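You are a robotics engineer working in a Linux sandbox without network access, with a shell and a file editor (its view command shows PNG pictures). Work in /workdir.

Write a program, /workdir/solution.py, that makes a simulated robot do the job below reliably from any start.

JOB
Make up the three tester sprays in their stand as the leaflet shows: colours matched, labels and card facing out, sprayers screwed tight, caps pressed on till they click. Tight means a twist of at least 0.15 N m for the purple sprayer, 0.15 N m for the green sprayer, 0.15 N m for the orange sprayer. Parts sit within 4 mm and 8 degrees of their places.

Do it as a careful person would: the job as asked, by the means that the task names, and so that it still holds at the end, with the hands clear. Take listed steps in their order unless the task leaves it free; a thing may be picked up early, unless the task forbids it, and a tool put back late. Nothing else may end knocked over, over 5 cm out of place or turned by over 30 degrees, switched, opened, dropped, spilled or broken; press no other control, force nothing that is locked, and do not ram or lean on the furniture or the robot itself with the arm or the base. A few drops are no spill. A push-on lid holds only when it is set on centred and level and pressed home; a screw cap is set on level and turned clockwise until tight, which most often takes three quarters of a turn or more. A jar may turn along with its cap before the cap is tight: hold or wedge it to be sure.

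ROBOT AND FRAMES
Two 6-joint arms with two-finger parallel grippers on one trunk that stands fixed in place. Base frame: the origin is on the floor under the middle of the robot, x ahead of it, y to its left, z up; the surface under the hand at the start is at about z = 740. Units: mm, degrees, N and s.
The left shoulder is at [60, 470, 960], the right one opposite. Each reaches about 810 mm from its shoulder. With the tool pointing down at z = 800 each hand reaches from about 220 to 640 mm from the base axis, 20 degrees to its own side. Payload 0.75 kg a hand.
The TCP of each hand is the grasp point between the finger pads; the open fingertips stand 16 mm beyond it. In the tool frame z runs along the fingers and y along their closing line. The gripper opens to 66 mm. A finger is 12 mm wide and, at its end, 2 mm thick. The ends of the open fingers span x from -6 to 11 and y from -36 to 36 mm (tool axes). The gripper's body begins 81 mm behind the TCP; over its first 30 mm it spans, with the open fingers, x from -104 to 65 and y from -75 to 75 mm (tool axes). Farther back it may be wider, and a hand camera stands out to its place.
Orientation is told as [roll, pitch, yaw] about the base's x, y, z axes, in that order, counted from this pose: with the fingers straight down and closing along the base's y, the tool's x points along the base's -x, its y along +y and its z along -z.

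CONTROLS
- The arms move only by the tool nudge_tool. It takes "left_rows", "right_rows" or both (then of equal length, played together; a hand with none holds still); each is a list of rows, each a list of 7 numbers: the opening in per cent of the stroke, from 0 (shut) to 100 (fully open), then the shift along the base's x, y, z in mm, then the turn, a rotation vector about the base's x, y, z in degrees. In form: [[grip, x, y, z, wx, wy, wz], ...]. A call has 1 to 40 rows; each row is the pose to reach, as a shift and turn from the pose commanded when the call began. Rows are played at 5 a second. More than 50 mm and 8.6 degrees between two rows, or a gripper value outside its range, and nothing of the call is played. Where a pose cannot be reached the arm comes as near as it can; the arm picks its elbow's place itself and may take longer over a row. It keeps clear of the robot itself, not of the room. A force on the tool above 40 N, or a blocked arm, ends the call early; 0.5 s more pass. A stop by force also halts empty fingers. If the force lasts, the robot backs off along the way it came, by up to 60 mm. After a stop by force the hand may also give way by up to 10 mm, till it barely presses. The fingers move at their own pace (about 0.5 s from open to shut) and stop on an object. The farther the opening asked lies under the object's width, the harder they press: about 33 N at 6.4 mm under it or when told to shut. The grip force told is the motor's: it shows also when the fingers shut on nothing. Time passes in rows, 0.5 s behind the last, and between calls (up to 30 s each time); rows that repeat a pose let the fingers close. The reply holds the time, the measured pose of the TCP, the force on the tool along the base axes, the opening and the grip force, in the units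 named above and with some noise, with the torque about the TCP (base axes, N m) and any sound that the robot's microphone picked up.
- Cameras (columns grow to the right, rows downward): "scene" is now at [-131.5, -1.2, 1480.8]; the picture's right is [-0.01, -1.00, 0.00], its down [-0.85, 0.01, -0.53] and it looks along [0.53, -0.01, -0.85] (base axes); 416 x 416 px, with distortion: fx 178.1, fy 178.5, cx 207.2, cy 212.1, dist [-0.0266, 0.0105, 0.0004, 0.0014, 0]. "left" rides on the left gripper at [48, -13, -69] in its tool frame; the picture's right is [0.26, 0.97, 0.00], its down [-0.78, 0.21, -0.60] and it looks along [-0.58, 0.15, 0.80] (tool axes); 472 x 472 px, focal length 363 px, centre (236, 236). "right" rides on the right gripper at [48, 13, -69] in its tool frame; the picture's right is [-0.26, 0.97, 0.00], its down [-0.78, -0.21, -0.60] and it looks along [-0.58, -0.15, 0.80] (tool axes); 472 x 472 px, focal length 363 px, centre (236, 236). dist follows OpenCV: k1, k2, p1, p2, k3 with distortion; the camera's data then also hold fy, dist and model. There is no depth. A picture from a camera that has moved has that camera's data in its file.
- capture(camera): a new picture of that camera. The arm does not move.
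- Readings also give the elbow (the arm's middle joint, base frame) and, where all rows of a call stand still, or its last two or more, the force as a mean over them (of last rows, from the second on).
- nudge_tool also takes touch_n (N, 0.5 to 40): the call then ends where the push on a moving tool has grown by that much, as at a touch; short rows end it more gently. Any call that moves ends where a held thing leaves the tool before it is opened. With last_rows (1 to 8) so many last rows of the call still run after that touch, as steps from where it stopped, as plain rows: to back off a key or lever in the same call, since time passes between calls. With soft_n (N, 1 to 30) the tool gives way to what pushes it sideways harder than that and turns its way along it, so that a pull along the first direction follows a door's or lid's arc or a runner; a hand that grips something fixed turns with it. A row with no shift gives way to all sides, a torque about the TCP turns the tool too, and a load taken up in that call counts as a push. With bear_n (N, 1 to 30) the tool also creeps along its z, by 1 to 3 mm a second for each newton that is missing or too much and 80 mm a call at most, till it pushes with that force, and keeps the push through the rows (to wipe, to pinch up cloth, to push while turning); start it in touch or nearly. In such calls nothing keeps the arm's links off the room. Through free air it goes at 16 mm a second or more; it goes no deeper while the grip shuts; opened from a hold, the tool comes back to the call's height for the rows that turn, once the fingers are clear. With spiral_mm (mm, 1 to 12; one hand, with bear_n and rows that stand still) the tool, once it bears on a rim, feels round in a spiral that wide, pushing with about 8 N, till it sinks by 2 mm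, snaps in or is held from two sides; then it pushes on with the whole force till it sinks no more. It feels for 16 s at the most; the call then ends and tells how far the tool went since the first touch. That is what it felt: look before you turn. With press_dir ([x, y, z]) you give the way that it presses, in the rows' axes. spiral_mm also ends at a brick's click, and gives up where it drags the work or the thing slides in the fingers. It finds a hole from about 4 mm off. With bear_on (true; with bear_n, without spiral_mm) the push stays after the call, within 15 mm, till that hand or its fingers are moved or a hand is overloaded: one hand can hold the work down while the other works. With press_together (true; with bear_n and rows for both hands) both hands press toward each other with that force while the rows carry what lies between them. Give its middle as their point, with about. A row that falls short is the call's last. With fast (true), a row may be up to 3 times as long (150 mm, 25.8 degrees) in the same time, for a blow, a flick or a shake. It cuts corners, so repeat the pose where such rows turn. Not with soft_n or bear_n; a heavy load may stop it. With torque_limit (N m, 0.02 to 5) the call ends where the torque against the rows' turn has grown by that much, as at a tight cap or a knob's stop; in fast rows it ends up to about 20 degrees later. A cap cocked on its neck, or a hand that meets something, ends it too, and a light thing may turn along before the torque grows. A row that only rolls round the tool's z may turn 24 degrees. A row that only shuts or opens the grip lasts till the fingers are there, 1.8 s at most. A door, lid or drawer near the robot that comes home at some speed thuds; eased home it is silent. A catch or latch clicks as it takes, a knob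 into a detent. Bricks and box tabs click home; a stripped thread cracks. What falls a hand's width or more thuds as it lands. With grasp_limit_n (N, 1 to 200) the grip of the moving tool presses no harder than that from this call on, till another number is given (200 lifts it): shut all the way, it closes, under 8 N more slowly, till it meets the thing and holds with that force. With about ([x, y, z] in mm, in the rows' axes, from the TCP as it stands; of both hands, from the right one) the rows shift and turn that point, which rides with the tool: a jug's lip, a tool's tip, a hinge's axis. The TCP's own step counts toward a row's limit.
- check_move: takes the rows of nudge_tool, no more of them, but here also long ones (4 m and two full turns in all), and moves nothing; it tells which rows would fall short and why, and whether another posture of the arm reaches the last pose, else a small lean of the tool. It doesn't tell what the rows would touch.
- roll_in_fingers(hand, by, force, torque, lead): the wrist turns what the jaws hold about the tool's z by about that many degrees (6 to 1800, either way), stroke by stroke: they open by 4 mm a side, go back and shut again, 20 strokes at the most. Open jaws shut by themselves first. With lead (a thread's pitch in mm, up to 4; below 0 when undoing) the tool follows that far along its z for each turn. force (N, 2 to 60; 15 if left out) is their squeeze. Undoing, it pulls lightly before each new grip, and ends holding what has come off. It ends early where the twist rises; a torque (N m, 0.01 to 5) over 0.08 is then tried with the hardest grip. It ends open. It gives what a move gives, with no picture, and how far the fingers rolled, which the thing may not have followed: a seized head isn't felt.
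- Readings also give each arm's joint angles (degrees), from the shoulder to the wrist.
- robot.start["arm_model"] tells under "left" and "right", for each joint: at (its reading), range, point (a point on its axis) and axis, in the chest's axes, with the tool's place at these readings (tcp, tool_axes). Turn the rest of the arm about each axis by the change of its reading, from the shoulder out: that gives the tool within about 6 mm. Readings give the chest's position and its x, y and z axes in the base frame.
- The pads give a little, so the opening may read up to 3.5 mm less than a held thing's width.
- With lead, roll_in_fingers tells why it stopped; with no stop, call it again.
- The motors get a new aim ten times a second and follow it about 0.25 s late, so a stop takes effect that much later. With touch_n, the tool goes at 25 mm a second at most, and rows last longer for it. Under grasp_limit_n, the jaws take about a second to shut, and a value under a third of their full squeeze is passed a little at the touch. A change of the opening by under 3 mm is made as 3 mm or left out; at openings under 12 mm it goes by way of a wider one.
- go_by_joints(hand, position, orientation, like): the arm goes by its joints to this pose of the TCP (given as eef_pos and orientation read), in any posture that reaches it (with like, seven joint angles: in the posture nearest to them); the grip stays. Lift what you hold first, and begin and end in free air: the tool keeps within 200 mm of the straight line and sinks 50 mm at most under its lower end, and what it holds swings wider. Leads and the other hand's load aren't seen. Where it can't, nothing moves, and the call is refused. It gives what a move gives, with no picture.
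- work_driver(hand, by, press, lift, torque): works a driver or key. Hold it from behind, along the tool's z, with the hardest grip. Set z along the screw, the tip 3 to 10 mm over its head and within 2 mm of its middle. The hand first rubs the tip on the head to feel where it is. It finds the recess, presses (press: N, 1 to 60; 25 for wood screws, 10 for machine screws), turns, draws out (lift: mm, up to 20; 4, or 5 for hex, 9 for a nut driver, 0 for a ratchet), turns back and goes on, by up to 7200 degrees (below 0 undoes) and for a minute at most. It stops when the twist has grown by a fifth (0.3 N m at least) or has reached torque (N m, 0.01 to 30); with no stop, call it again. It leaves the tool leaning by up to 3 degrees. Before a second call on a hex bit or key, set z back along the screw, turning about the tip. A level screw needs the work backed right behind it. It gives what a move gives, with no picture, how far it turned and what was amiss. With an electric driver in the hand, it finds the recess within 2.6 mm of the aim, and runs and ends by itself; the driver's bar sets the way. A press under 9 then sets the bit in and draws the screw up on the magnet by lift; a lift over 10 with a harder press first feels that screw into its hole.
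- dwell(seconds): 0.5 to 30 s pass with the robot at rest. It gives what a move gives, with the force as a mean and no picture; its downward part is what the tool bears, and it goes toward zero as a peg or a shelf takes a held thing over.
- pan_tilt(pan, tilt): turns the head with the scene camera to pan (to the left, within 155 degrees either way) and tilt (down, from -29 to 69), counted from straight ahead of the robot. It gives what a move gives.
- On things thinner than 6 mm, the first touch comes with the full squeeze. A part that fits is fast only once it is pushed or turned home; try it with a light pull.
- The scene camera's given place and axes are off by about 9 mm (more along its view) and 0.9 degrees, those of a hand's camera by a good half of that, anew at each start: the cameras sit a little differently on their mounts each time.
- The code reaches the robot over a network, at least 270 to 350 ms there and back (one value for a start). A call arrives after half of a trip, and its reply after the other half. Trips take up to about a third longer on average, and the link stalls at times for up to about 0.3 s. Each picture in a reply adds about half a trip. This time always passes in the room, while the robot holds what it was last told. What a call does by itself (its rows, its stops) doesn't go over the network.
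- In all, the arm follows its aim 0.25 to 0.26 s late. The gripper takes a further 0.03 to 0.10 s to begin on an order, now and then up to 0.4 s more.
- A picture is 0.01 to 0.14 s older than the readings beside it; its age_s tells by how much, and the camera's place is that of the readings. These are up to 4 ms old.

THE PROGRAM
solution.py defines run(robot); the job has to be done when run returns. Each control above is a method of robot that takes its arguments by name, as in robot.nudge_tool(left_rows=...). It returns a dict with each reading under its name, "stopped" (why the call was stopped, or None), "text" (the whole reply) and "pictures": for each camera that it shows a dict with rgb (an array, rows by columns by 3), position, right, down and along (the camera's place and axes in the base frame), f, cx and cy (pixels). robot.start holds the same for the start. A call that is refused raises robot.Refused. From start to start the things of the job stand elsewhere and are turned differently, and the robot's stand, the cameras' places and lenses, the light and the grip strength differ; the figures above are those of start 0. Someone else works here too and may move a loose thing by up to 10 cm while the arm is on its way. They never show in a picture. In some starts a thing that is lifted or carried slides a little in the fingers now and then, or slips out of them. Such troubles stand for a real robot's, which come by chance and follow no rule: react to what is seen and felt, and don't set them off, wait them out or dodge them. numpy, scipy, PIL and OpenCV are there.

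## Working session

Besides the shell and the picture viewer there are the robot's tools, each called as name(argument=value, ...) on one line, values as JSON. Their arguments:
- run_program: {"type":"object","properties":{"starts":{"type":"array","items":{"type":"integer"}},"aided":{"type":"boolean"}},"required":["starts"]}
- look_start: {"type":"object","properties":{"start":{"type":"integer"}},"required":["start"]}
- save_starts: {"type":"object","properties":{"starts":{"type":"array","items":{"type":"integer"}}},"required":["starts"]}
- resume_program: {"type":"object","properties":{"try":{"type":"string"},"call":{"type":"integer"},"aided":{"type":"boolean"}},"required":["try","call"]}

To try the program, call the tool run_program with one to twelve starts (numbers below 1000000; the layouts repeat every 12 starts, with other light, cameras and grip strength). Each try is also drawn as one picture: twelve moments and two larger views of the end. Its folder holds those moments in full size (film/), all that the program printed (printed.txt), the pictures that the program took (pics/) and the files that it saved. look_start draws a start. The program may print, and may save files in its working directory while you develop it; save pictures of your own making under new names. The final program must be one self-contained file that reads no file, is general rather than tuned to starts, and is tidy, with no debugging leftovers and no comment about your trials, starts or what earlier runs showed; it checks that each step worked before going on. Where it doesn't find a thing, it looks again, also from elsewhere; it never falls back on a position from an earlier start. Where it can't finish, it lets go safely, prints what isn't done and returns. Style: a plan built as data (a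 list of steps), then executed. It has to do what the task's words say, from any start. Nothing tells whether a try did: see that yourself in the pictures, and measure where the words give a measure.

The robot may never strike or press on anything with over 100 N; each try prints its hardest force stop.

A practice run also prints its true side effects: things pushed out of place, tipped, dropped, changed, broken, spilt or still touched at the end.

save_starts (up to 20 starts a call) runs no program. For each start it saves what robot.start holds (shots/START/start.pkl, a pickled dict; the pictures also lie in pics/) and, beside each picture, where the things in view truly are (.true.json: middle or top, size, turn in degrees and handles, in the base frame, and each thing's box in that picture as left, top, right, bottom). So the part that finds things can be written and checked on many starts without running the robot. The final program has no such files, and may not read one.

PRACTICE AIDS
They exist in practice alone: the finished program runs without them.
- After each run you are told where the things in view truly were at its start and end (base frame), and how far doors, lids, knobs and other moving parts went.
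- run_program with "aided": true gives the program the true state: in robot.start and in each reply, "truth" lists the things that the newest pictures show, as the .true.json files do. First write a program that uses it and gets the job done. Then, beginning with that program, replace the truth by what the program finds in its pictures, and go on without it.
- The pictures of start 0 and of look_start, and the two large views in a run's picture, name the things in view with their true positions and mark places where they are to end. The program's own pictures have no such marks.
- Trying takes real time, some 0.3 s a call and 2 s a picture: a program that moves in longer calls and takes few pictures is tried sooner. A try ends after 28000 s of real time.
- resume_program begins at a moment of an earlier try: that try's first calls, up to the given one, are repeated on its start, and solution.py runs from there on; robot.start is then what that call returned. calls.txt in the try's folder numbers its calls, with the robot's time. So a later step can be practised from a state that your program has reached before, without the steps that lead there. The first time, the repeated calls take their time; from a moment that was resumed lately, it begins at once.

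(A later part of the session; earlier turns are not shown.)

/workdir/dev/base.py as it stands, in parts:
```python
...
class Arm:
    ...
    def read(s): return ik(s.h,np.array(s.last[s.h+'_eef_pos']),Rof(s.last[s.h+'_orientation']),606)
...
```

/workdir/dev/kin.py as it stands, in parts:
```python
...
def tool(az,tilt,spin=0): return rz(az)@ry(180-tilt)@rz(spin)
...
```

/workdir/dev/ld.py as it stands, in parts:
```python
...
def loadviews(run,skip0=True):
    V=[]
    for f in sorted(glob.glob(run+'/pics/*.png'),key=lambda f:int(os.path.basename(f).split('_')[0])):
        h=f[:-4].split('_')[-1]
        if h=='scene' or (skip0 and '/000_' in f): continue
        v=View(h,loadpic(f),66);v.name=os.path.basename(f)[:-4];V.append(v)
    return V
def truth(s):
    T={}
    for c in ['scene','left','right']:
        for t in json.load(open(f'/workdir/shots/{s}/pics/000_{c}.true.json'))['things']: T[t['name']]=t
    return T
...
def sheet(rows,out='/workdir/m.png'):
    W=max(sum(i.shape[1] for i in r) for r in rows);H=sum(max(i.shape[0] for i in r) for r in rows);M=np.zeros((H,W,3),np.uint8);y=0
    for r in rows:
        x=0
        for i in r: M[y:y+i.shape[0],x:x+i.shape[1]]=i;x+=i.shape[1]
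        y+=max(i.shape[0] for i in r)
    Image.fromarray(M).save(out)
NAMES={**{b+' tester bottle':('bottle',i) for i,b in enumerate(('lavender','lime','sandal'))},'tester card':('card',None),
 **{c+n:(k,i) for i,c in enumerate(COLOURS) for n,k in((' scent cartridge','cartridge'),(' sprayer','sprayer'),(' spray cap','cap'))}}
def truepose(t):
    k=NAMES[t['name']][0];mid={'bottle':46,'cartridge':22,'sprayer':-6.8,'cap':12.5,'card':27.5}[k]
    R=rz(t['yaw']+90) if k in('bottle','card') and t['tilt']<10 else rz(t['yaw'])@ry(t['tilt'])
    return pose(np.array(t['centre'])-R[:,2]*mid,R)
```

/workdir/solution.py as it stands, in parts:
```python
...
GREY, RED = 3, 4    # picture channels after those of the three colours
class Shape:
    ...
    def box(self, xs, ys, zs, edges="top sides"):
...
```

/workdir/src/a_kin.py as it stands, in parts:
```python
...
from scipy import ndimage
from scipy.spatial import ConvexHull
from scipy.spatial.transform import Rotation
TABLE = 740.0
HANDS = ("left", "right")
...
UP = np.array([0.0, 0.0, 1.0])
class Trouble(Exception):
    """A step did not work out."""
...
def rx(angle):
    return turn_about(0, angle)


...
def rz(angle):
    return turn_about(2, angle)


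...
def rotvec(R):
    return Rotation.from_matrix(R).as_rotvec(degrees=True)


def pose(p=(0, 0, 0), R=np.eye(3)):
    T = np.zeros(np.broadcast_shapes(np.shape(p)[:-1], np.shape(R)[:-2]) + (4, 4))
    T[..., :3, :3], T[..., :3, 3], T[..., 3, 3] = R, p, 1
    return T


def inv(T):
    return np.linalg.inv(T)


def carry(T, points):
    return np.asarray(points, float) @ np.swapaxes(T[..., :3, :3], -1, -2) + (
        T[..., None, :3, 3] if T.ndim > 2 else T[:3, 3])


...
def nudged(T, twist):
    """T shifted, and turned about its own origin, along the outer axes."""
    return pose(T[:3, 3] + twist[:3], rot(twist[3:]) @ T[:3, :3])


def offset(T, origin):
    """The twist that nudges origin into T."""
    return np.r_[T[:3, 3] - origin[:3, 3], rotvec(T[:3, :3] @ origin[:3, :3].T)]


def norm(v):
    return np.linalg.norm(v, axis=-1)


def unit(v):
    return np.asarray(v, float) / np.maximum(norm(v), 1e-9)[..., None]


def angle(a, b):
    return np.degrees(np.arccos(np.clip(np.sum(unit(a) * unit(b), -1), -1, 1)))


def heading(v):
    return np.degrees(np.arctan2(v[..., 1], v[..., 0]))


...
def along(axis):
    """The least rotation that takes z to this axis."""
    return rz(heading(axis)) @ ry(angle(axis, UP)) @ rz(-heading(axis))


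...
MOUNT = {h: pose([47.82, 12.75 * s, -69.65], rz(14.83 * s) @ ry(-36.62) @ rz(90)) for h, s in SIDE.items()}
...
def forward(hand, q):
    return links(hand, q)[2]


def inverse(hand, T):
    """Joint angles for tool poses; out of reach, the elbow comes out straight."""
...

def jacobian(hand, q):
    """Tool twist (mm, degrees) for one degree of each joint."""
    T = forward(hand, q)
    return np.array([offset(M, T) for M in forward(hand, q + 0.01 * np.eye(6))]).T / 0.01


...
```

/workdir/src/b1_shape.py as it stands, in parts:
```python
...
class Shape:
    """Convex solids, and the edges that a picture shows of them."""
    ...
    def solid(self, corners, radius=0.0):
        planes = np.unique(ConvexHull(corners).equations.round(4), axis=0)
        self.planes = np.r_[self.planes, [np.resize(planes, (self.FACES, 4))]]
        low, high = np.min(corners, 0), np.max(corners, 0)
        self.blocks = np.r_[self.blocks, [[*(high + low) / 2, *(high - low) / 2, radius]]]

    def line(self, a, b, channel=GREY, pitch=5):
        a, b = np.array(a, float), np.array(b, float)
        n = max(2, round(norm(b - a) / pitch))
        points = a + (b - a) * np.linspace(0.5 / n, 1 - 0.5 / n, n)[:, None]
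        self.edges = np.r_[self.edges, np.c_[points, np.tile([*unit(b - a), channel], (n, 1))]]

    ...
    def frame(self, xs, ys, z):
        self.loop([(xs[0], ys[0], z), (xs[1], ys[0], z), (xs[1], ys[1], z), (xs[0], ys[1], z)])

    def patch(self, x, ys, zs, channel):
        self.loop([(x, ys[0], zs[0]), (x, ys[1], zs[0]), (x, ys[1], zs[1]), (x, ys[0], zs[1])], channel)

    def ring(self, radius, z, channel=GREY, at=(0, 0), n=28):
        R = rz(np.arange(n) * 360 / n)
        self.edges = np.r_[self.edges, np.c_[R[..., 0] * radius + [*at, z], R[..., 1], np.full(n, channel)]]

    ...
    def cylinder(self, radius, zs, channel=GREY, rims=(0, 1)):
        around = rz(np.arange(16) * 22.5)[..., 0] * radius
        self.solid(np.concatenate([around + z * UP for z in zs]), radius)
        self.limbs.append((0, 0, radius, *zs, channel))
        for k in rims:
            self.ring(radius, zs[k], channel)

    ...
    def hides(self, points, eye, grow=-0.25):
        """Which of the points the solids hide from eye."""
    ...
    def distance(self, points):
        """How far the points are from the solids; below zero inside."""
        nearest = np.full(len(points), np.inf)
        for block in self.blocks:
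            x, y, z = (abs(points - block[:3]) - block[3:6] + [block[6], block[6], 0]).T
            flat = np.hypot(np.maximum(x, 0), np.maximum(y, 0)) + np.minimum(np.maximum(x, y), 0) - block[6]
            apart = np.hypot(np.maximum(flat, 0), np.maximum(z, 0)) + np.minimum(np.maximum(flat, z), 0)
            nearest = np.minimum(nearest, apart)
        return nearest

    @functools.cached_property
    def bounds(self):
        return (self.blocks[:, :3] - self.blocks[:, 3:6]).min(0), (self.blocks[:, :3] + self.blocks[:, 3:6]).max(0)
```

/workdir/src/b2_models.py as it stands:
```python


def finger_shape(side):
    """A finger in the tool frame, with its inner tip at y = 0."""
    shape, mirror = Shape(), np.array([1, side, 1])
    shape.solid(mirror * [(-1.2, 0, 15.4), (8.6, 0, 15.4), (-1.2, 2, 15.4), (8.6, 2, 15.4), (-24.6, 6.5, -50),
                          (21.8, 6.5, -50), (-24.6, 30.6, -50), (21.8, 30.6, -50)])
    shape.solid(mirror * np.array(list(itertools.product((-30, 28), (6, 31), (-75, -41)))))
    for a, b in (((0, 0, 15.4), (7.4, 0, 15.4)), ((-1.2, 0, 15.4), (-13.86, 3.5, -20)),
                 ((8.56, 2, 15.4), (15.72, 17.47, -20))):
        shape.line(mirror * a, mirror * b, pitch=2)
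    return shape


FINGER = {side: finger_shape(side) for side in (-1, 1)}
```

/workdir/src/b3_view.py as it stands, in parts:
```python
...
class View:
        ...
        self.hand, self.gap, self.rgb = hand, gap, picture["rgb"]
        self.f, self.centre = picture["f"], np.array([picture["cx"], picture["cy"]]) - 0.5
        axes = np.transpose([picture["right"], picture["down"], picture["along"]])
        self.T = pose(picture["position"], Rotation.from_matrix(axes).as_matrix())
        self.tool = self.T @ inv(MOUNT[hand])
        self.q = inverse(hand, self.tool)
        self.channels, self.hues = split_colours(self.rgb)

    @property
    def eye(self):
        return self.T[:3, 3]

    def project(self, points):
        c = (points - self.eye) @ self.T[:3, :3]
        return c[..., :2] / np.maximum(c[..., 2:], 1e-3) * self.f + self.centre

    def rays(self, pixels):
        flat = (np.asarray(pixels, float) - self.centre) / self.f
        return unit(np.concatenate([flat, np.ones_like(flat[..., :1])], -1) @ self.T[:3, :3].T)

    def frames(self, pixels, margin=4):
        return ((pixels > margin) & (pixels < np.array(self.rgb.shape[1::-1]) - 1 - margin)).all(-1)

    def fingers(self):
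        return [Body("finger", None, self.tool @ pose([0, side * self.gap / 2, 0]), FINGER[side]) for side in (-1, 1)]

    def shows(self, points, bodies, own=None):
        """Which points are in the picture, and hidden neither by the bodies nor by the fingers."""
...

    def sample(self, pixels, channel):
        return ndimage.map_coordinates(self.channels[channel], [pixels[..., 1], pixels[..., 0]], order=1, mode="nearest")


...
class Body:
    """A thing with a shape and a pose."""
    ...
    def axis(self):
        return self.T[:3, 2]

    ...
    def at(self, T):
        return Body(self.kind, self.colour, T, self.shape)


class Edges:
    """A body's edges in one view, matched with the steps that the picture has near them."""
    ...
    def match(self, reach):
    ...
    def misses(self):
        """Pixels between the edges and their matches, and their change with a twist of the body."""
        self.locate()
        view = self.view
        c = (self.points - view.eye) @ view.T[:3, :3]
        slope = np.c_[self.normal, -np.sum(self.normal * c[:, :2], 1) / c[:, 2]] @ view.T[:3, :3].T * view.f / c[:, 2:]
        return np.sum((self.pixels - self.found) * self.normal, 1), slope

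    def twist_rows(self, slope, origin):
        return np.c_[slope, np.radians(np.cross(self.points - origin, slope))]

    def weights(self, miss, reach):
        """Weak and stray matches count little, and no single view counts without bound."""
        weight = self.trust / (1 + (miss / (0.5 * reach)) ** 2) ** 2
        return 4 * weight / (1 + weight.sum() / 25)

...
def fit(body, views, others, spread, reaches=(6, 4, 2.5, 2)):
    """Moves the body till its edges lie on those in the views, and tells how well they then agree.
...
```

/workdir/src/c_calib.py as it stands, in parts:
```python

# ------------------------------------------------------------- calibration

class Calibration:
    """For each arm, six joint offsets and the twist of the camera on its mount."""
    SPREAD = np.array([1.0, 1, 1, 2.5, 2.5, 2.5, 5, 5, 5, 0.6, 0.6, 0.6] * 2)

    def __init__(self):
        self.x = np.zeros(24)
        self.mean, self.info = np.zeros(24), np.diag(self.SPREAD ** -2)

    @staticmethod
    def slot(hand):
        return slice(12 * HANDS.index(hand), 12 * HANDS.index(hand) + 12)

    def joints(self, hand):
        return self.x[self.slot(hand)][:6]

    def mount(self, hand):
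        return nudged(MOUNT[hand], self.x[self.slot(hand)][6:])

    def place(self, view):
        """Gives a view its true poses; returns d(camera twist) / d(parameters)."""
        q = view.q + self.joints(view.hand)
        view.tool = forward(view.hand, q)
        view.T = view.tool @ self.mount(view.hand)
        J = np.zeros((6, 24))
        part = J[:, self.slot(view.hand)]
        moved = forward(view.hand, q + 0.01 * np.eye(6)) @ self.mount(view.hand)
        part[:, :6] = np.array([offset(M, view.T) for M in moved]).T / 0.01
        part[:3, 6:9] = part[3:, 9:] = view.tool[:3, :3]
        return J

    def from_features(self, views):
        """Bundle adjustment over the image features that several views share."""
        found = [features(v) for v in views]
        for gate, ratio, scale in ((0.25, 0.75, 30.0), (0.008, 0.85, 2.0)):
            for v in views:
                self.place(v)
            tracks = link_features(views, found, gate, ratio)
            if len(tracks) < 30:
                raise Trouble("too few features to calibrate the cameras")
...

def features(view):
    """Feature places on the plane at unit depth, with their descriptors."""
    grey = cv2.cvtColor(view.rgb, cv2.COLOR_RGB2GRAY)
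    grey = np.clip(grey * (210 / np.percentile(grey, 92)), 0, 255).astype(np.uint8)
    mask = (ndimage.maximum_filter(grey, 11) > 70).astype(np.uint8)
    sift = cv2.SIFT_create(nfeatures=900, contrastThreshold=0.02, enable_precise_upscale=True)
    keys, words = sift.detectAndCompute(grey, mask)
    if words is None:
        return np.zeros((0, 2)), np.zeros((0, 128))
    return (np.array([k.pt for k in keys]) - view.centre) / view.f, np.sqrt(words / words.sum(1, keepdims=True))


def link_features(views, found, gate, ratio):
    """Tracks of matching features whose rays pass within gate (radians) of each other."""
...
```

```bash
cd /workdir && python3 - <<'EOF'
s=open('src/c_calib.py').read()
tail=s[s.index("def features(view):"):]
head='''
# ------------------------------------------------------------- calibration

class Calibration:
    """What the readings are off by.

    x holds six joint offsets and the twist of the camera on its mount for each arm, then the stand's
    shift and turn, then the reading error of each of the newest views.
    """
    SPREAD = np.array([1.0, 1, 1, 2.5, 2.5, 2.5, 5, 5, 5, 0.6, 0.6, 0.6] * 2 + [10, 10, 5])
    DRIFT = np.array([0.01, 0.02, 0.02, 0.03, 0.03, 0.03, 0, 0, 0, 0, 0, 0] * 2 + [0, 0, 0])
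    READING = np.array([0.25, 0.25, 0.25, 0.06, 0.06, 0.06])
    KEPT = len(SPREAD)

    def __init__(self):
        self.x, self.info = np.zeros(self.KEPT), np.diag(self.SPREAD ** -2)
        self.mean, self.views = self.x.copy(), []

    def joints(self, hand):
        return self.x[12 * HANDS.index(hand):][:6]

    def mount(self, hand):
        return nudged(MOUNT[hand], self.x[12 * HANDS.index(hand):][6:12])

    def take_in(self, views):
        doubt = np.linalg.inv(self.info)[:self.KEPT, :self.KEPT] + np.diag(self.DRIFT ** 2)
        self.info = block_diag(np.linalg.inv(doubt), *[np.diag(self.READING ** -2)] * len(views))
        self.x = np.r_[self.x[:self.KEPT], np.zeros(6 * len(views))]
        self.mean, self.views = self.x.copy(), views
        self.place()

    def place(self):
        """Gives the views their true poses; returns d(camera twist) / dx for each."""
        J = np.zeros((len(self.views), 6, len(self.x)))
        for k, view in enumerate(self.views):
            arm, own = 12 * HANDS.index(view.hand), self.KEPT + 6 * k
            mount = self.mount(view.hand)
            view.T = nudged(forward(view.hand, view.q + self.joints(view.hand)) @ mount, self.x[own:own + 6])
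            view.tool = view.T @ inv(mount)
            J[k, :, arm:arm + 6] = jacobian(view.hand, view.q + self.joints(view.hand), mount)
            J[k, :3, arm + 6:arm + 9] = J[k, 3:, arm + 9:arm + 12] = view.tool[:3, :3]
            J[k, :, own:own + 6] = np.eye(6)
        return J

    def step(self, H, g):
        change = -np.linalg.solve(H + self.info, g + self.info @ (self.x - self.mean))
        self.x += change
        return change

    def settle(self, H):
        self.mean, self.info = self.x.copy(), self.info + H
        self.place()

    def from_edges(self, stand, others, reaches):
        """Refines all by the edges of the fingers and of the stand."""
        index = np.arange(len(self.x))
        of_mount, free = (index < 24) & (index % 12 >= 6), [0, 1, 5]
        for reach in reaches:
            H, g = np.zeros_like(self.info), np.zeros_like(self.x)
            for view, J in zip(self.views, self.place()):
                for body in view.fingers() + [stand]:
                    edges = Edges(body, view, others if body is stand else [])
                    if len(edges.local) < 12:
                        continue
                    edges.match(reach)
                    miss, slope = edges.misses()
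                    rows = -edges.twist_rows(slope, view.eye) @ (J if body is stand else J * of_mount)
                    if body is stand:
                        rows[:, 24:27] = edges.twist_rows(slope, stand.p)[:, free]
                    weight = edges.weights(miss, reach) * (1 if body is stand else 0.1)
                    H += rows.T @ (rows * weight[:, None])
                    g += rows.T @ (weight * miss)
            stand.T = nudged(stand.T, self.step(H, g)[24:27] @ np.eye(6)[free])
        self.settle(H)

    def from_features(self):
        """Bundle adjustment over the image features that several views share; returns their places."""
        found = [features(v) for v in self.views]
        for gate, ratio, scale in ((0.25, 0.75, 30.0), (0.008, 0.85, 2.0)):
            self.place()
            tracks = link_features(self.views, found, gate, ratio)
            if len(tracks) < 30:
                raise Trouble("the pictures have too few features to calibrate the cameras")
            H, cloud = self.adjust(found, tracks, scale)
        self.settle(H)
        return cloud

    def adjust(self, found, tracks, scale):
        which = np.array([i for t in tracks for i, _ in t])
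        track = np.array([n for n, t in enumerate(tracks) for _ in t])
        seen = np.array([found[i][0][k] for t in tracks for i, k in t])
        firsts, focal = np.flatnonzero(np.diff(track, prepend=-1)), self.views[0].f

        def by_track(values):
            return np.add.reduceat(values, firsts)

        T = np.array([v.T for v in self.views])[which]
        rays = unit(np.einsum("nij,nj->ni", T[:, :3, :3], np.c_[seen, np.ones(len(seen))]))
        across = np.eye(3) - rays[:, :, None] * rays[:, None, :]
        X = np.linalg.solve(by_track(across) + 1e-6 * np.eye(3), by_track(across @ T[:, :3, 3:]))[..., 0]
        for k in range(8 + int(scale / 2)):
            J_view = self.place()[which]
            T = np.array([v.T for v in self.views])[which]
            arm = X[track] - T[:, :3, 3]
            c = np.einsum("nji,nj->ni", T[:, :3, :3], arm)
            depth = np.maximum(c[:, 2:], 50)
            miss = (c[:, :2] / depth - seen) * focal
            root = np.sqrt(2 * (c[:, 2] > 50) / (1 + (norm(miss) / max(0.5, scale * 0.7 ** k)) ** 2))[:, None, None]
            J_point = np.concatenate([np.tile(np.eye(2), (len(c), 1, 1)), -(c[:, :2] / depth)[..., None]], 2)
            J_point = root * J_point @ T[:, :3, :3].transpose(0, 2, 1) * focal / depth[..., None]
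            J = np.concatenate([-J_point, np.radians(np.cross(J_point, arm[:, None]))], 2) @ J_view
            to_point = J_point.transpose(0, 2, 1)
            own = np.linalg.inv(by_track(to_point @ J_point) + 1e-4 * np.eye(3))
            follows, pull = own @ by_track(to_point @ J), own @ by_track(to_point @ (root * miss[..., None]))
            J = (J - J_point @ follows[track]).reshape(-1, len(self.x))
            H = J.T @ J
            X -= pull[..., 0] + follows @ self.step(H, J.T @ (root[..., 0] * miss).ravel())
        return H, X[by_track((norm(miss) < 1.0).astype(int)) >= 3]


'''
open('src/c_calib.py','w').write(head+tail)
s=open('src/a_kin.py').read()
s=s.replace('''def jacobian(hand, q):
    """Tool twist (mm, degrees) for one degree of each joint."""
    T = forward(hand, q)
    return np.array([offset(M, T) for M in forward(hand, q + 0.01 * np.eye(6))]).T / 0.01
''','''def jacobian(hand, q, rider=np.eye(4)):
    """The twist of a frame that rides on the tool, for one degree of each joint."""
    return offset(forward(hand, q + 0.01 * np.eye(6)) @ rider, forward(hand, q) @ rider).T / 0.01
''')
s=s.replace('''    return np.r_[T[:3, 3] - origin[:3, 3], rotvec(T[:3, :3] @ origin[:3, :3].T)]''','''    turn = T[..., :3, :3] @ np.swapaxes(origin[..., :3, :3], -1, -2)
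    return np.concatenate([T[..., :3, 3] - origin[..., :3, 3], rotvec(turn)], -1)''')
s=s.replace("from scipy.spatial import ConvexHull","from scipy.linalg import block_diag\nfrom scipy.spatial import ConvexHull")
open('src/a_kin.py','w').write(s)
s=open('src/b3_view.py').read()
s=s.replace("return 4 * weight / (1 + weight.sum() / 25)","return 4 * weight / (1 + weight.sum() / 60)")
s=s.replace('''    def sample(self, pixels, channel):''','''    @functools.cached_property
    def clear(self):
        """A map that is 1 where the fingers leave the view free."""
        size = self.rgb.shape[1::-1]
        coarse = np.stack(np.meshgrid(*(np.arange(3.5, n, 8) for n in size)), -1)
        free = np.ones(coarse.shape[:2], bool)
        for finger in self.fingers():
            back = inv(finger.T)
            far = carry(back, self.eye + 300 * self.rays(coarse).reshape(-1, 3))
            free &= ~finger.shape.hides(far, carry(back, self.eye), 1.5).reshape(free.shape)
        return cv2.resize(free.astype(np.float32), size, interpolation=cv2.INTER_NEAREST)

    def pick(self, image, pixels):
        """The image's values at the pixels, and 0 outside it."""
        inside = self.frames(pixels, 0)
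        column, row = np.moveaxis(np.where(inside[..., None], pixels, 0).round().astype(int), -1, 0)
        return image[row, column] * inside

    def sample(self, pixels, channel):''')
open('src/b3_view.py','w').write(s)
EOF
cat >> src/b2_models.py <<'EOF'
POCKET_YS, POCKET_FLOOR, POCKET_TOP = (75.0, 0.0, -75.0), 4.0, 30.0
SLOT_X, SLOT_TOP = 51.2, 102.0
NECK_TOP, FLANGE, COLLAR_TOP = 92.0, 36.2, 23.5


def stand_shape(colours):
    """Its origin is on the table under the middle pocket, and it faces -x."""
    shape = Shape()
    shape.box((-36.2, 61.8), (-115.1, 115.1), (0, 3.6), sides=False)
    for side in (-1, 1):
        shape.box((0, 24), (side * 115, side * 137.1), (0, 3), False, False)
        shape.ring(4.8, 5.4, at=(11.9, side * 127.1), n=12)
    for y, colour in zip(POCKET_YS, colours):
        for wall in ((23.5, 27), (-27, -23.5)):
            shape.box(wall, (y - 27, y + 27), (0, POCKET_TOP), False, False)
            shape.box((-27, 27), np.add(wall, y), (0, POCKET_TOP), False, False)
        for half in (23.5, 27):
            shape.frame((-half, half), (y - half, y + half), POCKET_TOP)
        shape.patch(-27.3, (y - 23.4, y + 23.4), (8.4, 25.8), colour)
    shape.box((45, 57.2), (-59.7, 59.7), (0, 83))
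    shape.box((46.3, 56), (-55.5, 55.5), (83, SLOT_TOP))
    shape.frame((48.8, 53.5), (-53, 53), SLOT_TOP)
    return shape


def foot_shape():
    shape = Shape()
    shape.box((-14.4, 14.4), (-58.4, 58.4), (0, 2.8), sides=False)
    shape.box((-4.8, 4.8), (-55.6, 55.6), (2.8, 24))
    return shape


def rack_shape(half_width, height, bore):
    shape = Shape()
    shape.box((-84.8, 84.8), (-half_width, half_width), (0, height))
    for x in (-60, 0, 60):
        shape.ring(bore, height, at=(x, 0), n=16)
    return shape


def card_shape():
    shape = Shape()
    shape.box((-0.5, 0.5), (-50, 50), (0, 55), False, False)
    shape.patch(-0.6, (-49.9, 49.9), (27.8, 54), RED)
    shape.line((0.6, -50, 55), (0.6, 50, 55))
    return shape


def bottle_shape(colour):
    shape, corner = Shape(), 7.5
    middles = [rz(a) @ [20.5 - corner, 20.5 - corner, 0] for a in (0, 90, 180, 270)]
    shape.solid([m + rz(90 * k + a)[:, 0] * corner + z * UP
                 for k, m in enumerate(middles) for a in (0, 30, 60, 90) for z in (0, 71)], corner)
    shape.limbs += [(*m[:2], corner, 6, 64, GREY) for m in middles]
    shape.cylinder(11, (75, NECK_TOP), rims=(1,))
    shape.ring(8.3, NECK_TOP)
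    if colour is not None:
        shape.patch(-20.8, (-17.2, 17.2), (26.4, 63.4), colour)
    return shape


def cartridge_shape(colour):
    shape = Shape()
    shape.cylinder(7.15, (0, FLANGE), colour, rims=(0,))
    shape.cylinder(10.6, (FLANGE, 44), colour)
    return shape


def sprayer_shape(colour):
    """Its origin is in the collar's open end."""
    shape = Shape()
    shape.cylinder(15.4, (0, COLLAR_TOP), colour)
    shape.cylinder(9.65, (COLLAR_TOP, 30), rims=(1,))
    shape.cylinder(7, (30, 43.4), rims=(1,))
    shape.cylinder(1.8, (-57, 0), rims=())
    return shape


def cap_shape(colour):
    """Its origin is in the open end."""
    shape = Shape()
    shape.cylinder(12.75, (0, 25), colour)
    return shape


SHAPES = {("foot", None): foot_shape(), ("low rack", None): rack_shape(18, 22, 8.3), ("card", None): card_shape(),
          ("high rack", None): rack_shape(22, 60, 4), ("stand", None): stand_shape((0, 1, 2)),
          ("bottle", None): bottle_shape(None)}
SHAPES.update({(kind, colour): make(colour) for colour in range(3) for kind, make in (
    ("bottle", bottle_shape), ("cartridge", cartridge_shape), ("sprayer", sprayer_shape), ("cap", cap_shape))})
EOF
cat > src/d_find.py <<'EOF'


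# ---------------------------------------------------------- finding things

BENCH_LOW, BENCH_HIGH = np.array([170.0, -680]), np.array([860.0, 380])
ON_TABLE = (4, 4, 0.7, 0.3, 0.3, 6)
ANYHOW = (3, 3, 3, 8, 8, 8)


def sweep(views, z, cell):
    """The edges that the views agree on in the level plane at z, as complex numbers of twice their angle."""
    size = ((BENCH_HIGH - BENCH_LOW) / cell).astype(int)
    plane = np.array([[cell, 0, BENCH_LOW[0]], [0, cell, BENCH_LOW[1]], [0, 0, z]])
    total, count = np.zeros(size[::-1], np.complex64), np.zeros(size[::-1], np.float32)
    for view in views:
        camera = view.T[:3, :3].T @ (plane - np.outer(view.eye, UP))
        warp = np.array([[view.f, 0, view.centre[0]], [0, view.f, view.centre[1]], [0, 0, 1]]) @ camera
        flat, weight = (cv2.warpPerspective(image, warp, tuple(size), flags=cv2.INTER_LINEAR | cv2.WARP_INVERSE_MAP)
                        for image in (view.channels[GREY], view.clear))
        depth = np.add.outer(camera[2, 1] * np.arange(size[1]), camera[2, 0] * np.arange(size[0])) + camera[2, 2]
        weight = cv2.erode(weight, None) * np.clip((520 - depth) / 200, 0, 1).astype(np.float32) * (depth > 0)
        slope = cv2.Sobel(flat, -1, 1, 0) + 1j * cv2.Sobel(flat, -1, 0, 1)
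        total += weight * slope ** 2 / (abs(slope) ** 2 + 0.2 ** 2)
        count += weight
    return total / (count + 1)


def outline_places(views, shape, level, yaws, cell=1.5, most=1):
    """Where on the table the shape's edges at that level show best: a list of (score, pose)."""
    field = sweep(views, TABLE + level, cell)
    edges = shape.edges[(abs(shape.edges[:, 2] - level) < 0.1) & (shape.edges[:, 5] == 0)]
    half = int(norm(edges[:, :2]).max() / cell) + 2
    scores = []
    for yaw in yaws:
        kernel = np.zeros((2 * half + 1,) * 2, np.complex64)
        column, row = (edges[:, :3] @ rz(yaw).T / cell + half).round().astype(int).T[:2]
        np.add.at(kernel, (row, column), -np.exp(2j * np.radians(heading(edges[:, 3:6]) + yaw)) / len(edges))
        scores.append(sum(cv2.filter2D(part(field).copy(), -1, part(kernel).copy()) for part in (np.real, np.imag)))
    best = np.max(scores, 0)
    rows, columns = np.nonzero((best == ndimage.maximum_filter(best, int(40 / cell))) & (best > 0))
    places = [(best[r, c], pose([*BENCH_LOW + cell * np.array([c, r]), TABLE], rz(yaws[np.argmax([s[r, c] for s in scores])])))
              for r, c in zip(rows, columns)]
    return sorted(places, key=lambda place: -place[0])[:most]


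def hue_shares(views, points, facing, bodies):
    """For each view that faces the points, the share of them that shows in each hue."""
    shares = np.zeros((len(views), RED + 1))
    for view, share in zip(views, shares):
        if angle(view.eye - points.mean(0), facing) < 80:
            hues = view.pick(view.hues, view.project(points))[view.shows(points, bodies)]
            share += np.bincount(hues, minlength=RED + 1) / len(points)
    return shares


def face_points(x, ys, zs):
    return np.array(list(itertools.product([x], np.linspace(*ys, 6), np.linspace(*zs, 4))))


def read_pockets(views, stand, bodies):
    """The colour of each pocket's label."""
    shares = [hue_shares(views, carry(stand.T, face_points(-29, (y - 20, y + 20), (11, 23))), -stand.T[:3, 0], bodies).sum(0)
              for y in POCKET_YS]
    return max(itertools.permutations(range(3)), key=lambda order: sum(s[c] for s, c in zip(shares, order)))


def read_label(views, bottle, bodies):
    """How much speaks for a label of each colour (columns) at each turn of the bottle in steps of 5 degrees."""
    evidence = np.zeros((72, 3))
    points = face_points(-21, (-16, 16), (29, 61))
    turned = bottle.T @ pose(R=rz(np.arange(72) * 5.0))
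    places = carry(turned, points)
    for view in views:
        shown = view.shows(places.reshape(-1, 3), [b for b in bodies if b is not bottle]).reshape(72, -1)
        shown = shown * np.clip(4 * np.sum(unit(view.eye - places.mean(1)) * -turned[:, :3, 0], 1) - 0.5, 0, 1)[:, None]
        hues = view.pick(view.hues, view.project(places))
        for colour in range(3):
            evidence[:, colour] += (shown * ((hues == colour) - 0.3)).mean(1)
    return evidence


def unexplained(view, colour, bodies):
    """Masks of a colour's pixels, and of the pixels that no known thing of that colour accounts for."""
    fresh = view.clear.astype(np.uint8)
    for body in bodies:
        if colour in body.shape.edges[:, 6]:
            edges = body.shape.edges[body.shape.edges[:, 6] == colour]
            points = carry(body.T, edges[:, :3])
            if ((points - view.eye) @ view.T[:3, 2]).min() > 10 and view.shows(points, [body], body.shape).any():
                hull = cv2.convexHull(view.project(points).round().astype(np.int32))
                cv2.fillConvexPoly(fresh, hull, 0)
                cv2.polylines(fresh, [hull], True, 0, 5)
    return (view.hues == colour) & (fresh > 0), fresh > 0


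def colour_spots(views, masks, bodies):
    """Places where blobs of several views meet, the best attested first."""
    blobs = []
    for k, (view, (mask, _)) in enumerate(zip(views, masks)):
        closed = cv2.morphologyEx(mask.astype(np.uint8), cv2.MORPH_CLOSE, np.ones((5, 5)))
        _, _, stats, centres = cv2.connectedComponentsWithStats(closed)
        blobs += [(k, area / view.f ** 2, *view.eye, *view.rays(centre))
                  for area, centre in zip(stats[1:, 4], centres[1:]) if area > 40]
    blobs = np.reshape(blobs, (-1, 8))
    a, b = (blobs[k] for k in np.nonzero(blobs[:, :1] < blobs[:, 0]))
    base, cosine = b[:, 2:5] - a[:, 2:5], np.sum(a[:, 5:] * b[:, 5:], 1)
    on_a, on_b = np.sum(base * a[:, 5:], 1), np.sum(base * b[:, 5:], 1)
    far_a, far_b = np.array([on_a - cosine * on_b, cosine * on_a - on_b]) / np.maximum(1 - cosine ** 2, 1e-6)
    p, q = a[:, 2:5] + far_a[:, None] * a[:, 5:], b[:, 2:5] + far_b[:, None] * b[:, 5:]
    areas, points = np.array([a[:, 1] * far_a ** 2, b[:, 1] * far_b ** 2]), (p + q) / 2
    points = points[(norm(p - q) < 10) & (cosine < 0.992) & (np.minimum(far_a, far_b) > 50) & (areas.min(0) > 120)
                    & (areas.max(0) < 2600) & (abs(points[:, 2] - TABLE - 75) < 75)
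                    & (points[:, :2] > BENCH_LOW).all(1) & (points[:, :2] < BENCH_HIGH).all(1)]
    spots = []
    while len(points):
        near = norm(points[:, None] - points) < 7
        spot = points[near[near.sum(1).argmax()]].mean(0)
        points = points[norm(points - spot) > 14]
        ball = spot + 5 * np.r_[np.eye(3), -np.eye(3)]
        shown = np.array([v.pick(m[0], v.project(ball)).mean() for v, m in zip(views, masks)
                          if v.pick(m[1], v.project(ball)).all() and v.shows(spot[None], bodies).all()])
        if (shown > 0.3).sum() >= 2 and shown.mean() > 0.4:
            spots.append(spot)
    return spots


class Silhouettes:
    """Rays of the nearest views round a spot, and which of them show the colour."""

    def __init__(self, views, masks, bodies, spot):
        origins, rays, coloured = [], [], []
        grid = np.stack(np.meshgrid(*[np.linspace(-33, 33, 25)] * 2), -1).reshape(-1, 2)
        for view, (mask, fresh) in sorted(zip(views, masks), key=lambda pair: norm(pair[0].eye - spot)):
            points = spot + grid @ along(view.eye - spot)[:, :2].T
            pixels = view.project(points)
            keep = view.pick(fresh, pixels) & (norm(grid) < 34)
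            if len(rays) < 6 and view.pick(mask, pixels)[norm(grid) < 10].mean() > 0.25:
                keep[keep] = view.shows(points[keep], bodies)
                origins.append(points[keep] - spot)
                rays.append(unit(points[keep] - view.eye))
                coloured.append(view.pick(mask, pixels[keep]))
        self.spot = spot
        self.origins, self.rays = (np.concatenate(x + [np.zeros((0, 3))]).astype(np.float32) for x in (origins, rays))
        self.coloured = np.concatenate(coloured + [np.zeros(0, bool)])

    def overlap(self, shape, places, axes):
        """Intersection over union with the coloured part of a round shape, for each of its poses."""
        places, axes = (places - self.spot).astype(np.float32), axes.astype(np.float32)
        height = axes @ self.origins.T - np.sum(places * axes, 1)[:, None]
        climb = axes @ self.rays.T + np.float32(1e-7)
        A = np.maximum(1 - climb ** 2, np.float32(1e-6))
        mid = (places @ self.rays.T - np.sum(self.origins * self.rays, 1) + height * climb) / A
        passing = (np.sum(self.origins ** 2, 1) - 2 * places @ self.origins.T + np.sum(places ** 2, 1)[:, None]
                   - height ** 2) / A - mid ** 2
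        first = {True: np.float32(np.inf), False: np.float32(np.inf)}
        for _, _, radius, low, high, channel in shape.limbs:
            half = np.sqrt(np.maximum(radius ** 2 / A - passing, 0))
            ends = (low - height) / climb, (high - height) / climb
            enter, leave = np.maximum(mid - half, np.minimum(*ends)), np.minimum(mid + half, np.maximum(*ends))
            first[channel == GREY] = np.minimum(first[channel == GREY], np.where(enter < leave, enter, np.inf))
        painted = first[False] < first[True]
        return (painted & self.coloured).sum(1) / np.maximum((painted | self.coloured).sum(1), 1)

    def best_pose(self, shape):
        """The overlap and the pose that a random search ends with."""
        rng = np.random.default_rng(0)
        painted = [limb[3:5] for limb in shape.limbs if limb[5] != GREY]
        middle = (np.min(painted) + np.max(painted)) / 2
        axes = unit(np.r_[[UP], rng.normal(size=(90, 3)), rz(np.arange(0, 360, 20.0))[..., 0]])
        centres = np.tile(self.spot, (len(axes), 1))
        for shift, turn in ((2.5, 0.25), (1.6, 0.16), (1.0, 0.1), (0.6, 0.05), (0, 0)):
            scores = self.overlap(shape, centres - middle * axes, axes)
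            best = np.argsort(-scores)[:5]
            spread = np.r_[0, np.ones(13)][:, None, None]
            centres = (centres[best] + spread * shift * rng.normal(size=(14, 5, 3))).reshape(-1, 3)
            axes = unit(axes[best] + spread * turn * rng.normal(size=(14, 5, 3))).reshape(-1, 3)
        return scores.max(), pose(centres[0] - middle * axes[0], along(axes[0]))


def find_round_parts(views, colour, kinds, bodies):
    """The parts of these kinds and this colour that the views show, besides the known bodies."""
    masks = [unexplained(v, colour, bodies) for v in views]
    guesses = []
    for spot in colour_spots(views, masks, bodies)[:7]:
        silhouettes = Silhouettes(views, masks, bodies, spot)
        guesses += [(*silhouettes.best_pose(SHAPES[kind, colour]), kind) for kind in kinds]
    found = []
    for overlap, T, kind in sorted(guesses, key=lambda guess: -guess[0]):
        part = Body(kind, colour, T)
        if overlap > 0.5 and all(kind != f.kind and f.shape.distance(carry(inv(f.T), [part.core]))[0] > 3 for f in found):
            if kind == "cap" and part.axis[2] < 0:
                part.T = T @ pose(25 * UP, rx(180))
            part.overlap, part.score = overlap, fit(part, views, bodies + found, ANYHOW)
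            if part.score > 0.4:
                found.append(part)
    return found
EOF
python3 - <<'EOF'
s=open('/workdir/src/b3_view.py').read()
s=s.replace('''    @property
    def radius(self):''','''    @property
    def core(self):
        """The middle of its first solid."""
        return carry(self.T, self.shape.blocks[0, :3])

    @property
    def radius(self):''')
open('/workdir/src/b3_view.py','w').write(s)
EOF
cat > dev/tfind.py <<'EOF'
exec(open('/workdir/dev/ld.py').read())
RUNS={'005_start0':0,'005_start1':1,'007_start14':2,'005_start3':3,'005_start4':4,'007_start17':5,'005_start7':7,'007_start21':9,'005_start11':11,'007_start12':0}
for run,s in RUNS.items():
    if len(sys.argv)>1 and str(s) not in sys.argv[1:]: continue
    V=loadviews('runs/'+run)[:18];t=time.time();c=Calibration();c.take_in(V);cloud=c.from_features();print(run,'sift %.1f'%(time.time()-t),len(cloud));t=time.time()
    P=outline_places(V,SHAPES['stand',None],30,np.arange(-12,13,3.),most=2);print('stand',[(round(a,2),T[:2,3],heading(T[:3,0])) for a,T in P])
    stand=Body('stand',None,P[0][1]);fit(stand,V,[],(4,4,4,.5,.5,3));print(stand.p);stand.T=pose([*stand.p[:2],TABLE],rz(heading(stand.T[:3,0])))
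    c.from_edges(stand,[],(8,5,3,2,2));print(stand.p,heading(stand.T[:3,0]),fit(stand.at(stand.T),V,[],ON_TABLE),'%.1f'%(time.time()-t));B=[stand];t=time.time()
    for k,z in(('foot',24),('low rack',22),('high rack',60)):
        P=outline_places(V,SHAPES[k,None],z,[heading(stand.T[:3,0])],most=2);b=Body(k,None,P[0][1]);print(k,[round(a,2) for a,T in P],round(fit(b,V,B,ON_TABLE),2),b.p-stand.p);B.append(b)
    b=Body('card',None,B[1].T@pose(5*UP));print('card',round(fit(b,V,B,(2,2,.5,.5,3,1)),2),b.p-stand.p,b.axis,read_pockets(V,stand,B+[b]));B.append(b)
    TR={NAMES[n]:t_ for n,t_ in truth(s).items() if n in NAMES}
    P=outline_places(V,SHAPES['bottle',None],92,[0],1.,5);print('mouths',[(round(a,2),T[:2,3]) for a,T in P],'%.1f'%(time.time()-t));t=time.time()
    bs=[Body('bottle',None,T) for a,T in P[:3]]
    for b in bs:
        e=read_label(V,b,B+bs);k,col=np.unravel_index(e.argmax(),e.shape);n=Body('bottle',int(col),b.T@pose(R=rz(5*k)));sc=fit(n,V,B+[x for x in bs if x is not b],ON_TABLE)
        print(' ',n,e.max(0),round(sc,2),offset(n.T,truepose(TR['bottle',col])));b.__dict__.update(n.__dict__)
    B+=bs;print('%.1f'%(time.time()-t));t=time.time()
    for col in range(3):
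        F=find_round_parts(V,col,('cap','cartridge','sprayer'),B);B+=F
        for b in F:
            T=truepose(TR[b.kind,col]) if (b.kind,col) in TR else np.eye(4);print(' ',b,round(b.overlap,2),round(b.score,2),b.p-T[:3,3],round(angle(b.axis,T[:3,2]),1))
        if len(F)<3:print('  MISSING',col)
    print('%.1f'%(time.time()-t))
    pickle.dump((c.x,cloud,[(b.kind,b.colour,b.T) for b in B],[v.T for v in V]),open(f'/tmp/find_{run}.pkl','wb'))
EOF
python3 dev/tfind.py 0 2>&1 | sed 's/np.float[0-9]*//g; s/array//g'
```

```text
005_start0 sift 2.8 210
stand [((0.61), ([548. , -57.5]), (0.0)), ((0.43), ([548. ,  17.5]), (0.0))]
[549.19 -57.96 736.65]
[548.65 -57.61 740.  ] 0.1512620740994895 0.795255555125144 1.9
foot [(0.45), (0.43)] 0.2 [-31.06  39.01  -1.58]
low rack [(0.7), (0.43)] 0.75 [   0.51 -190.04   -0.19]
high rack [(0.68), (0.38)] 0.75 [   0.64 -265.05    0.08]
card 0.14 [-31.56  37.61   2.43] [0.05 0.   1.  ] (0, 1, 2)
mouths [((0.74), ([489., 130.])), ((0.65), ([398., 225.])), ((0.63), ([611., 234.])), ((0.18), ([ 687., -201.])), ((0.18), ([ 447., -275.]))] 1.2
  purple bottle [ 0.08 -0.32 -0.32] 0.64 [-1.82  1.96  0.18 -0.01  0.25 -0.89]
  orange bottle [0.  0.  0.1] 0.67 [-1.38  2.44  0.16 -0.1  -0.07 -2.31]
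  green bottle [0.   0.07 0.  ] 0.49 [-1.45  4.45 -0.47  0.95 -0.66 68.9 ]
0.4
  purple cap 0.93 0.81 [-1.62  2.23  0.31] 0.6
  purple sprayer 0.89 0.71 [-1.47  2.28  0.46] 1.8
  purple cartridge 0.81 0.73 [-0.61  2.67  0.3 ] 0.4
  green sprayer 0.96 0.7 [-0.7   2.03 -0.58] 0.5
  green cap 0.86 0.76 [-1.64  2.38 -0.19] 0.9
  green cartridge 0.81 0.66 [-1.28  1.48  2.06] 0.5
  orange cap 0.92 0.8 [-1.41  2.48  0.5 ] 1.0
  orange cartridge 0.82 0.74 [-0.93  2.69  0.05] 0.5
  MISSING 2
2.5
007_start12 sift 2.9 212
stand [((0.62), ([545. , -57.5]), (0.0)), ((0.43), ([545. ,  17.5]), (0.0))]
[548.12 -56.99 736.32]
[548.2  -57.61 740.  ] 0.13507266729217965 0.8110163734053533 1.8
foot [(0.47), (0.47)] 0.6 [-100.1    -0.24   -0.67]
low rack [(0.7), (0.43)] 0.79 [   0.32 -189.97   -0.32]
high rack [(0.66), (0.38)] 0.8 [   0.4  -264.99   -0.19]
card 0.64 [-100.61   -0.15    5.69] [-0.01 -0.    1.  ] (0, 1, 2)
mouths [((0.78), ([489., 130.])), ((0.56), ([611., 234.])), ((0.44), ([398., 225.])), ((0.19), ([ 684., -208.])), ((0.18), ([470., 315.]))] 1.3
  purple bottle [-0.06 -0.31 -0.31] 0.65 [-2.16  1.74  0.29 -0.07  0.31 -1.39]
  green bottle [0.   0.43 0.  ] 0.62 [-2.36  3.29  0.12  0.46  0.28 -1.38]
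  purple bottle [0. 0. 0.] 0.48 [-93.28  97.66  -0.05   0.71   0.22 -43.91]
0.5
  purple cap 0.93 0.84 [-1.96  2.23  0.37] 0.5
  purple sprayer 0.92 0.73 [-1.94  2.5   0.64] 1.9
  purple cartridge 0.88 0.75 [-1.18  2.58 -0.13] 0.4
  green sprayer 0.92 0.73 [-1.56  1.81  0.05] 1.8
  green cartridge 0.86 0.69 [-1.83  1.65  0.85] 0.4
  green cap 0.86 0.79 [-1.82  2.73  0.14] 1.3
  orange cap 0.92 0.78 [-1.58  2.41  0.69] 0.2
  orange sprayer 0.88 0.68 [-1.17  2.42 -0.16] 0.9
  orange cartridge 0.85 0.73 [-1.44  2.89 -0.35] 0.6
2.6
```

```bash
cd /workdir && cat > t.py <<'EOF'
exec(open('/workdir/dev/ld.py').read())
RUNS={'005_start0':0,'007_start12':0,'006_start0':0,'004_start0':0,'005_start1':1,'007_start14':2,'005_start3':3,'005_start4':4,'007_start17':5,'005_start7':7,'004_start8':8,'007_start21':9,'005_start11':11}
for run,s in RUNS.items():
    V=loadviews('runs/'+run);V=V[:56:2] if '004' in run else V[:18] if '006' not in run else [v for v in V if v.eye[2]>1005][:20]
    c=Calibration();c.take_in(V);cloud=c.from_features()
    P=outline_places(V,SHAPES['stand',None],30,[0]);stand=Body('stand',None,P[0][1]);sc=fit(stand,V,[],(4,4,4,2,2,3),(8,6,4,3,2,2))
    sd=np.sqrt(np.diag(np.linalg.inv(c.info)))
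    print(run,stand.p-[*np.round(stand.p[:2]+[0,10],-1)//1-[0,10],740],rotvec(stand.T[:3,:3]),round(sc,2),c.x[[0,1,2,12,13,14]],'sd',sd[[0,1,2,4,8]],'slip',c.x[27:].reshape(-1,6).std(0))
EOF
python3 t.py;  python3 - <<'EOF'
import pickle,numpy as np
for s in (0,1,2,3,4,5,12):
    try:
        d=pickle.load(open(f'/workdir/shots/{s}/start.pkl','rb'));print(s,d['chest position'],np.round(d['pictures']['scene']['position'],1))
    except Exception as e: print(e)
EOF
```

```text
005_start0 [-0.8   2.04 -3.36] [-0.02  0.16  0.1 ] 0.79 [-0.75  0.52 -0.12 -0.35  0.41 -0.17] sd [0.06 0.2  0.23 0.16 0.83] slip [0.03 0.03 0.02 0.01 0.01 0.01]
007_start12 [-1.88  3.03 -3.72] [-0.04  0.21  0.13] 0.8 [-0.65  0.46  0.1  -0.2   0.51 -0.21] sd [0.06 0.18 0.23 0.17 0.8 ] slip [0.04 0.04 0.04 0.01 0.01 0.02]
006_start0 [-0.88  2.34 -3.03] [-0.02  0.12  0.11] 0.78 [-0.74  0.46 -0.03 -0.32  0.28 -0.06] sd [0.06 0.19 0.22 0.14 0.78] slip [0.02 0.03 0.03 0.01 0.01 0.01]
004_start0 [-0.79  2.39 -2.44] [0.02 0.   0.22] 0.8 [-0.77  0.37 -0.1  -0.28  0.39 -0.15] sd [0.05 0.14 0.16 0.11 0.84] slip [0.05 0.06 0.05 0.01 0.02 0.01]
005_start1 [-4.2   3.4  -2.53] [0.02 0.19 0.31] 0.7 [ 0.24  0.25  0.28  0.18  0.31 -0.17] sd [0.07 0.2  0.22 0.17 0.77] slip [0.06 0.04 0.06 0.01 0.02 0.01]
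007_start14 [ 1.78  3.26 -1.71] [ 0.16 -0.03 -0.78] 0.77 [-0.87 -0.26  0.54 -0.65 -0.34  1.14] sd [0.06 0.19 0.23 0.15 0.82] slip [0.04 0.07 0.03 0.02 0.02 0.02]
005_start3 [ 1.23 -2.31  0.72] [-0.22 -0.25 -0.51] 0.83 [-1.47 -0.03  0.28 -1.84 -0.03 -0.25] sd [0.06 0.2  0.25 0.17 0.83] slip [0.04 0.04 0.05 0.01 0.01 0.01]
005_start4 [-1.43  2.94  4.27] [ 0.06 -0.4  -1.01] 0.72 [-1.86 -0.12 -0.48 -1.71 -0.39 -0.08] sd [0.06 0.19 0.22 0.15 0.77] slip [0.04 0.06 0.04 0.02 0.01 0.02]
007_start17 [-2.59 -3.25  0.99] [ 0.2  -0.27 -0.68] 0.8 [-1.11 -0.01 -0.1  -1.47 -0.   -0.07] sd [0.06 0.19 0.23 0.15 0.75] slip [0.04 0.06 0.05 0.02 0.02 0.01]
005_start7 [ 1.36 -0.47 -0.83] [-0.1  -0.19 -0.06] 0.81 [-0.8  -0.05  0.35 -0.62 -0.03  0.05] sd [0.06 0.2  0.24 0.16 0.84] slip [0.05 0.04 0.05 0.01 0.02 0.02]
004_start8 [ 1.41 -1.62 -1.95] [-0.08 -0.08 -0.14] 0.82 [-1.39  0.51 -0.15  0.3   0.23  0.17] sd [0.06 0.14 0.16 0.12 0.9 ] slip [0.05 0.06 0.05 0.02 0.01 0.02]
007_start21 [ 3.4  -3.91 -0.13] [ 0.07 -0.04 -0.41] 0.77 [ 0.42 -0.05  0.14 -0.63  0.06  0.36] sd [0.06 0.19 0.22 0.14 0.77] slip [0.05 0.04 0.04 0.02 0.02 0.01]
005_start11 [ 2.48 -3.06 -0.42] [ 0.08  0.02 -0.08] 0.82 [ 1.42 -0.07  0.01  0.86  0.35 -0.23] sd [0.06 0.2  0.24 0.16 0.81] slip [0.06 0.04 0.04 0.02 0.02 0.02]
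0 [0.2, 0.1, 959.9] [-1.3150e+02 -1.2000e+00  1.4808e+03]
1 [0.1, -0.1, 959.8] [-124.2  -12.8 1490.4]
2 [0.1, -0.1, 960.0] [-1.2890e+02  5.0000e-01  1.4836e+03]
3 [0.1, 0.1, 960.1] [-123.1    7.4 1490.9]
4 [0.2, -0.0, 959.8] [-129.1  -15.5 1485. ]
5 [-0.2, -0.1, 960.0] [-120.9  -10.9 1494.5]
[Errno 2] No such file or directory: '/workdir/shots/12/start.pkl'
```

```bash
cd /workdir && python3 - <<'EOF'
s=open('src/c_calib.py').read()
s=s.replace('''    shift and turn, then the reading error of each of the newest views.''','''    shift and turn, the trunk's height and lean over the table, and the reading error of each of the newest views.''')
s=s.replace("[10, 10, 5])","[10, 10, 5, 5, 0.5, 0.5])").replace("0, 0, 0, 0, 0, 0] * 2 + [0, 0, 0])","0, 0, 0, 0, 0, 0] * 2 + [0] * 6)")
s=s.replace("READING = np.array([0.25, 0.25, 0.25, 0.06, 0.06, 0.06])","READING = np.array([0.15, 0.15, 0.15, 0.04, 0.04, 0.04])\n    PIVOT = np.array([500, 0, TABLE])")
s=s.replace('''    def take_in(self, views):''','''    def trunk(self):
        return nudged(pose(self.PIVOT), np.r_[0, 0, self.x[27:30], 0]) @ pose(-self.PIVOT)

    def tool(self, hand, q):
        """Where the tool truly is at these joint readings."""
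        return self.trunk() @ forward(hand, q + self.joints(hand))

    def angles(self, hand, T):
        """The joint readings at which the tool truly is there."""
        return inverse(hand, inv(self.trunk()) @ T) - self.joints(hand)

    def take_in(self, views):''')
s=s.replace("nudged(forward(view.hand, view.q + self.joints(view.hand)) @ mount,","nudged(self.tool(view.hand, view.q) @ mount,")
s=s.replace('''            J[k, :, own:own + 6] = np.eye(6)
''','''            J[k, :3, 27:30] = np.transpose([UP, *np.radians(np.cross(np.eye(3)[:2], view.eye - self.PIVOT))])
            J[k, 3:5, 28:30] = np.eye(2)
            J[k, :, own:own + 6] = np.eye(6)
''')
open('src/c_calib.py','w').write(s)
EOF
cat > t.py <<'EOF'
exec(open('/workdir/dev/ld.py').read())
rows=[]
for run,ks in(('005_start0',(0,3,6)),('007_start17',(0,5,11))):
    V=loadviews('runs/'+run)
    pal=np.array([(160,60,255),(0,220,0),(255,140,0),(40,40,40),(255,0,0)],np.uint8)
    rows+=[[V[k].rgb[::-1,::-1] for k in ks],[(pal[V[k].hues]*(.4+.6*V[k].clear[...,None])).astype(np.uint8)[::-1,::-1] for k in ks]]
sheet(rows)
EOF
python3 t.py
```

```text
(no output)
```

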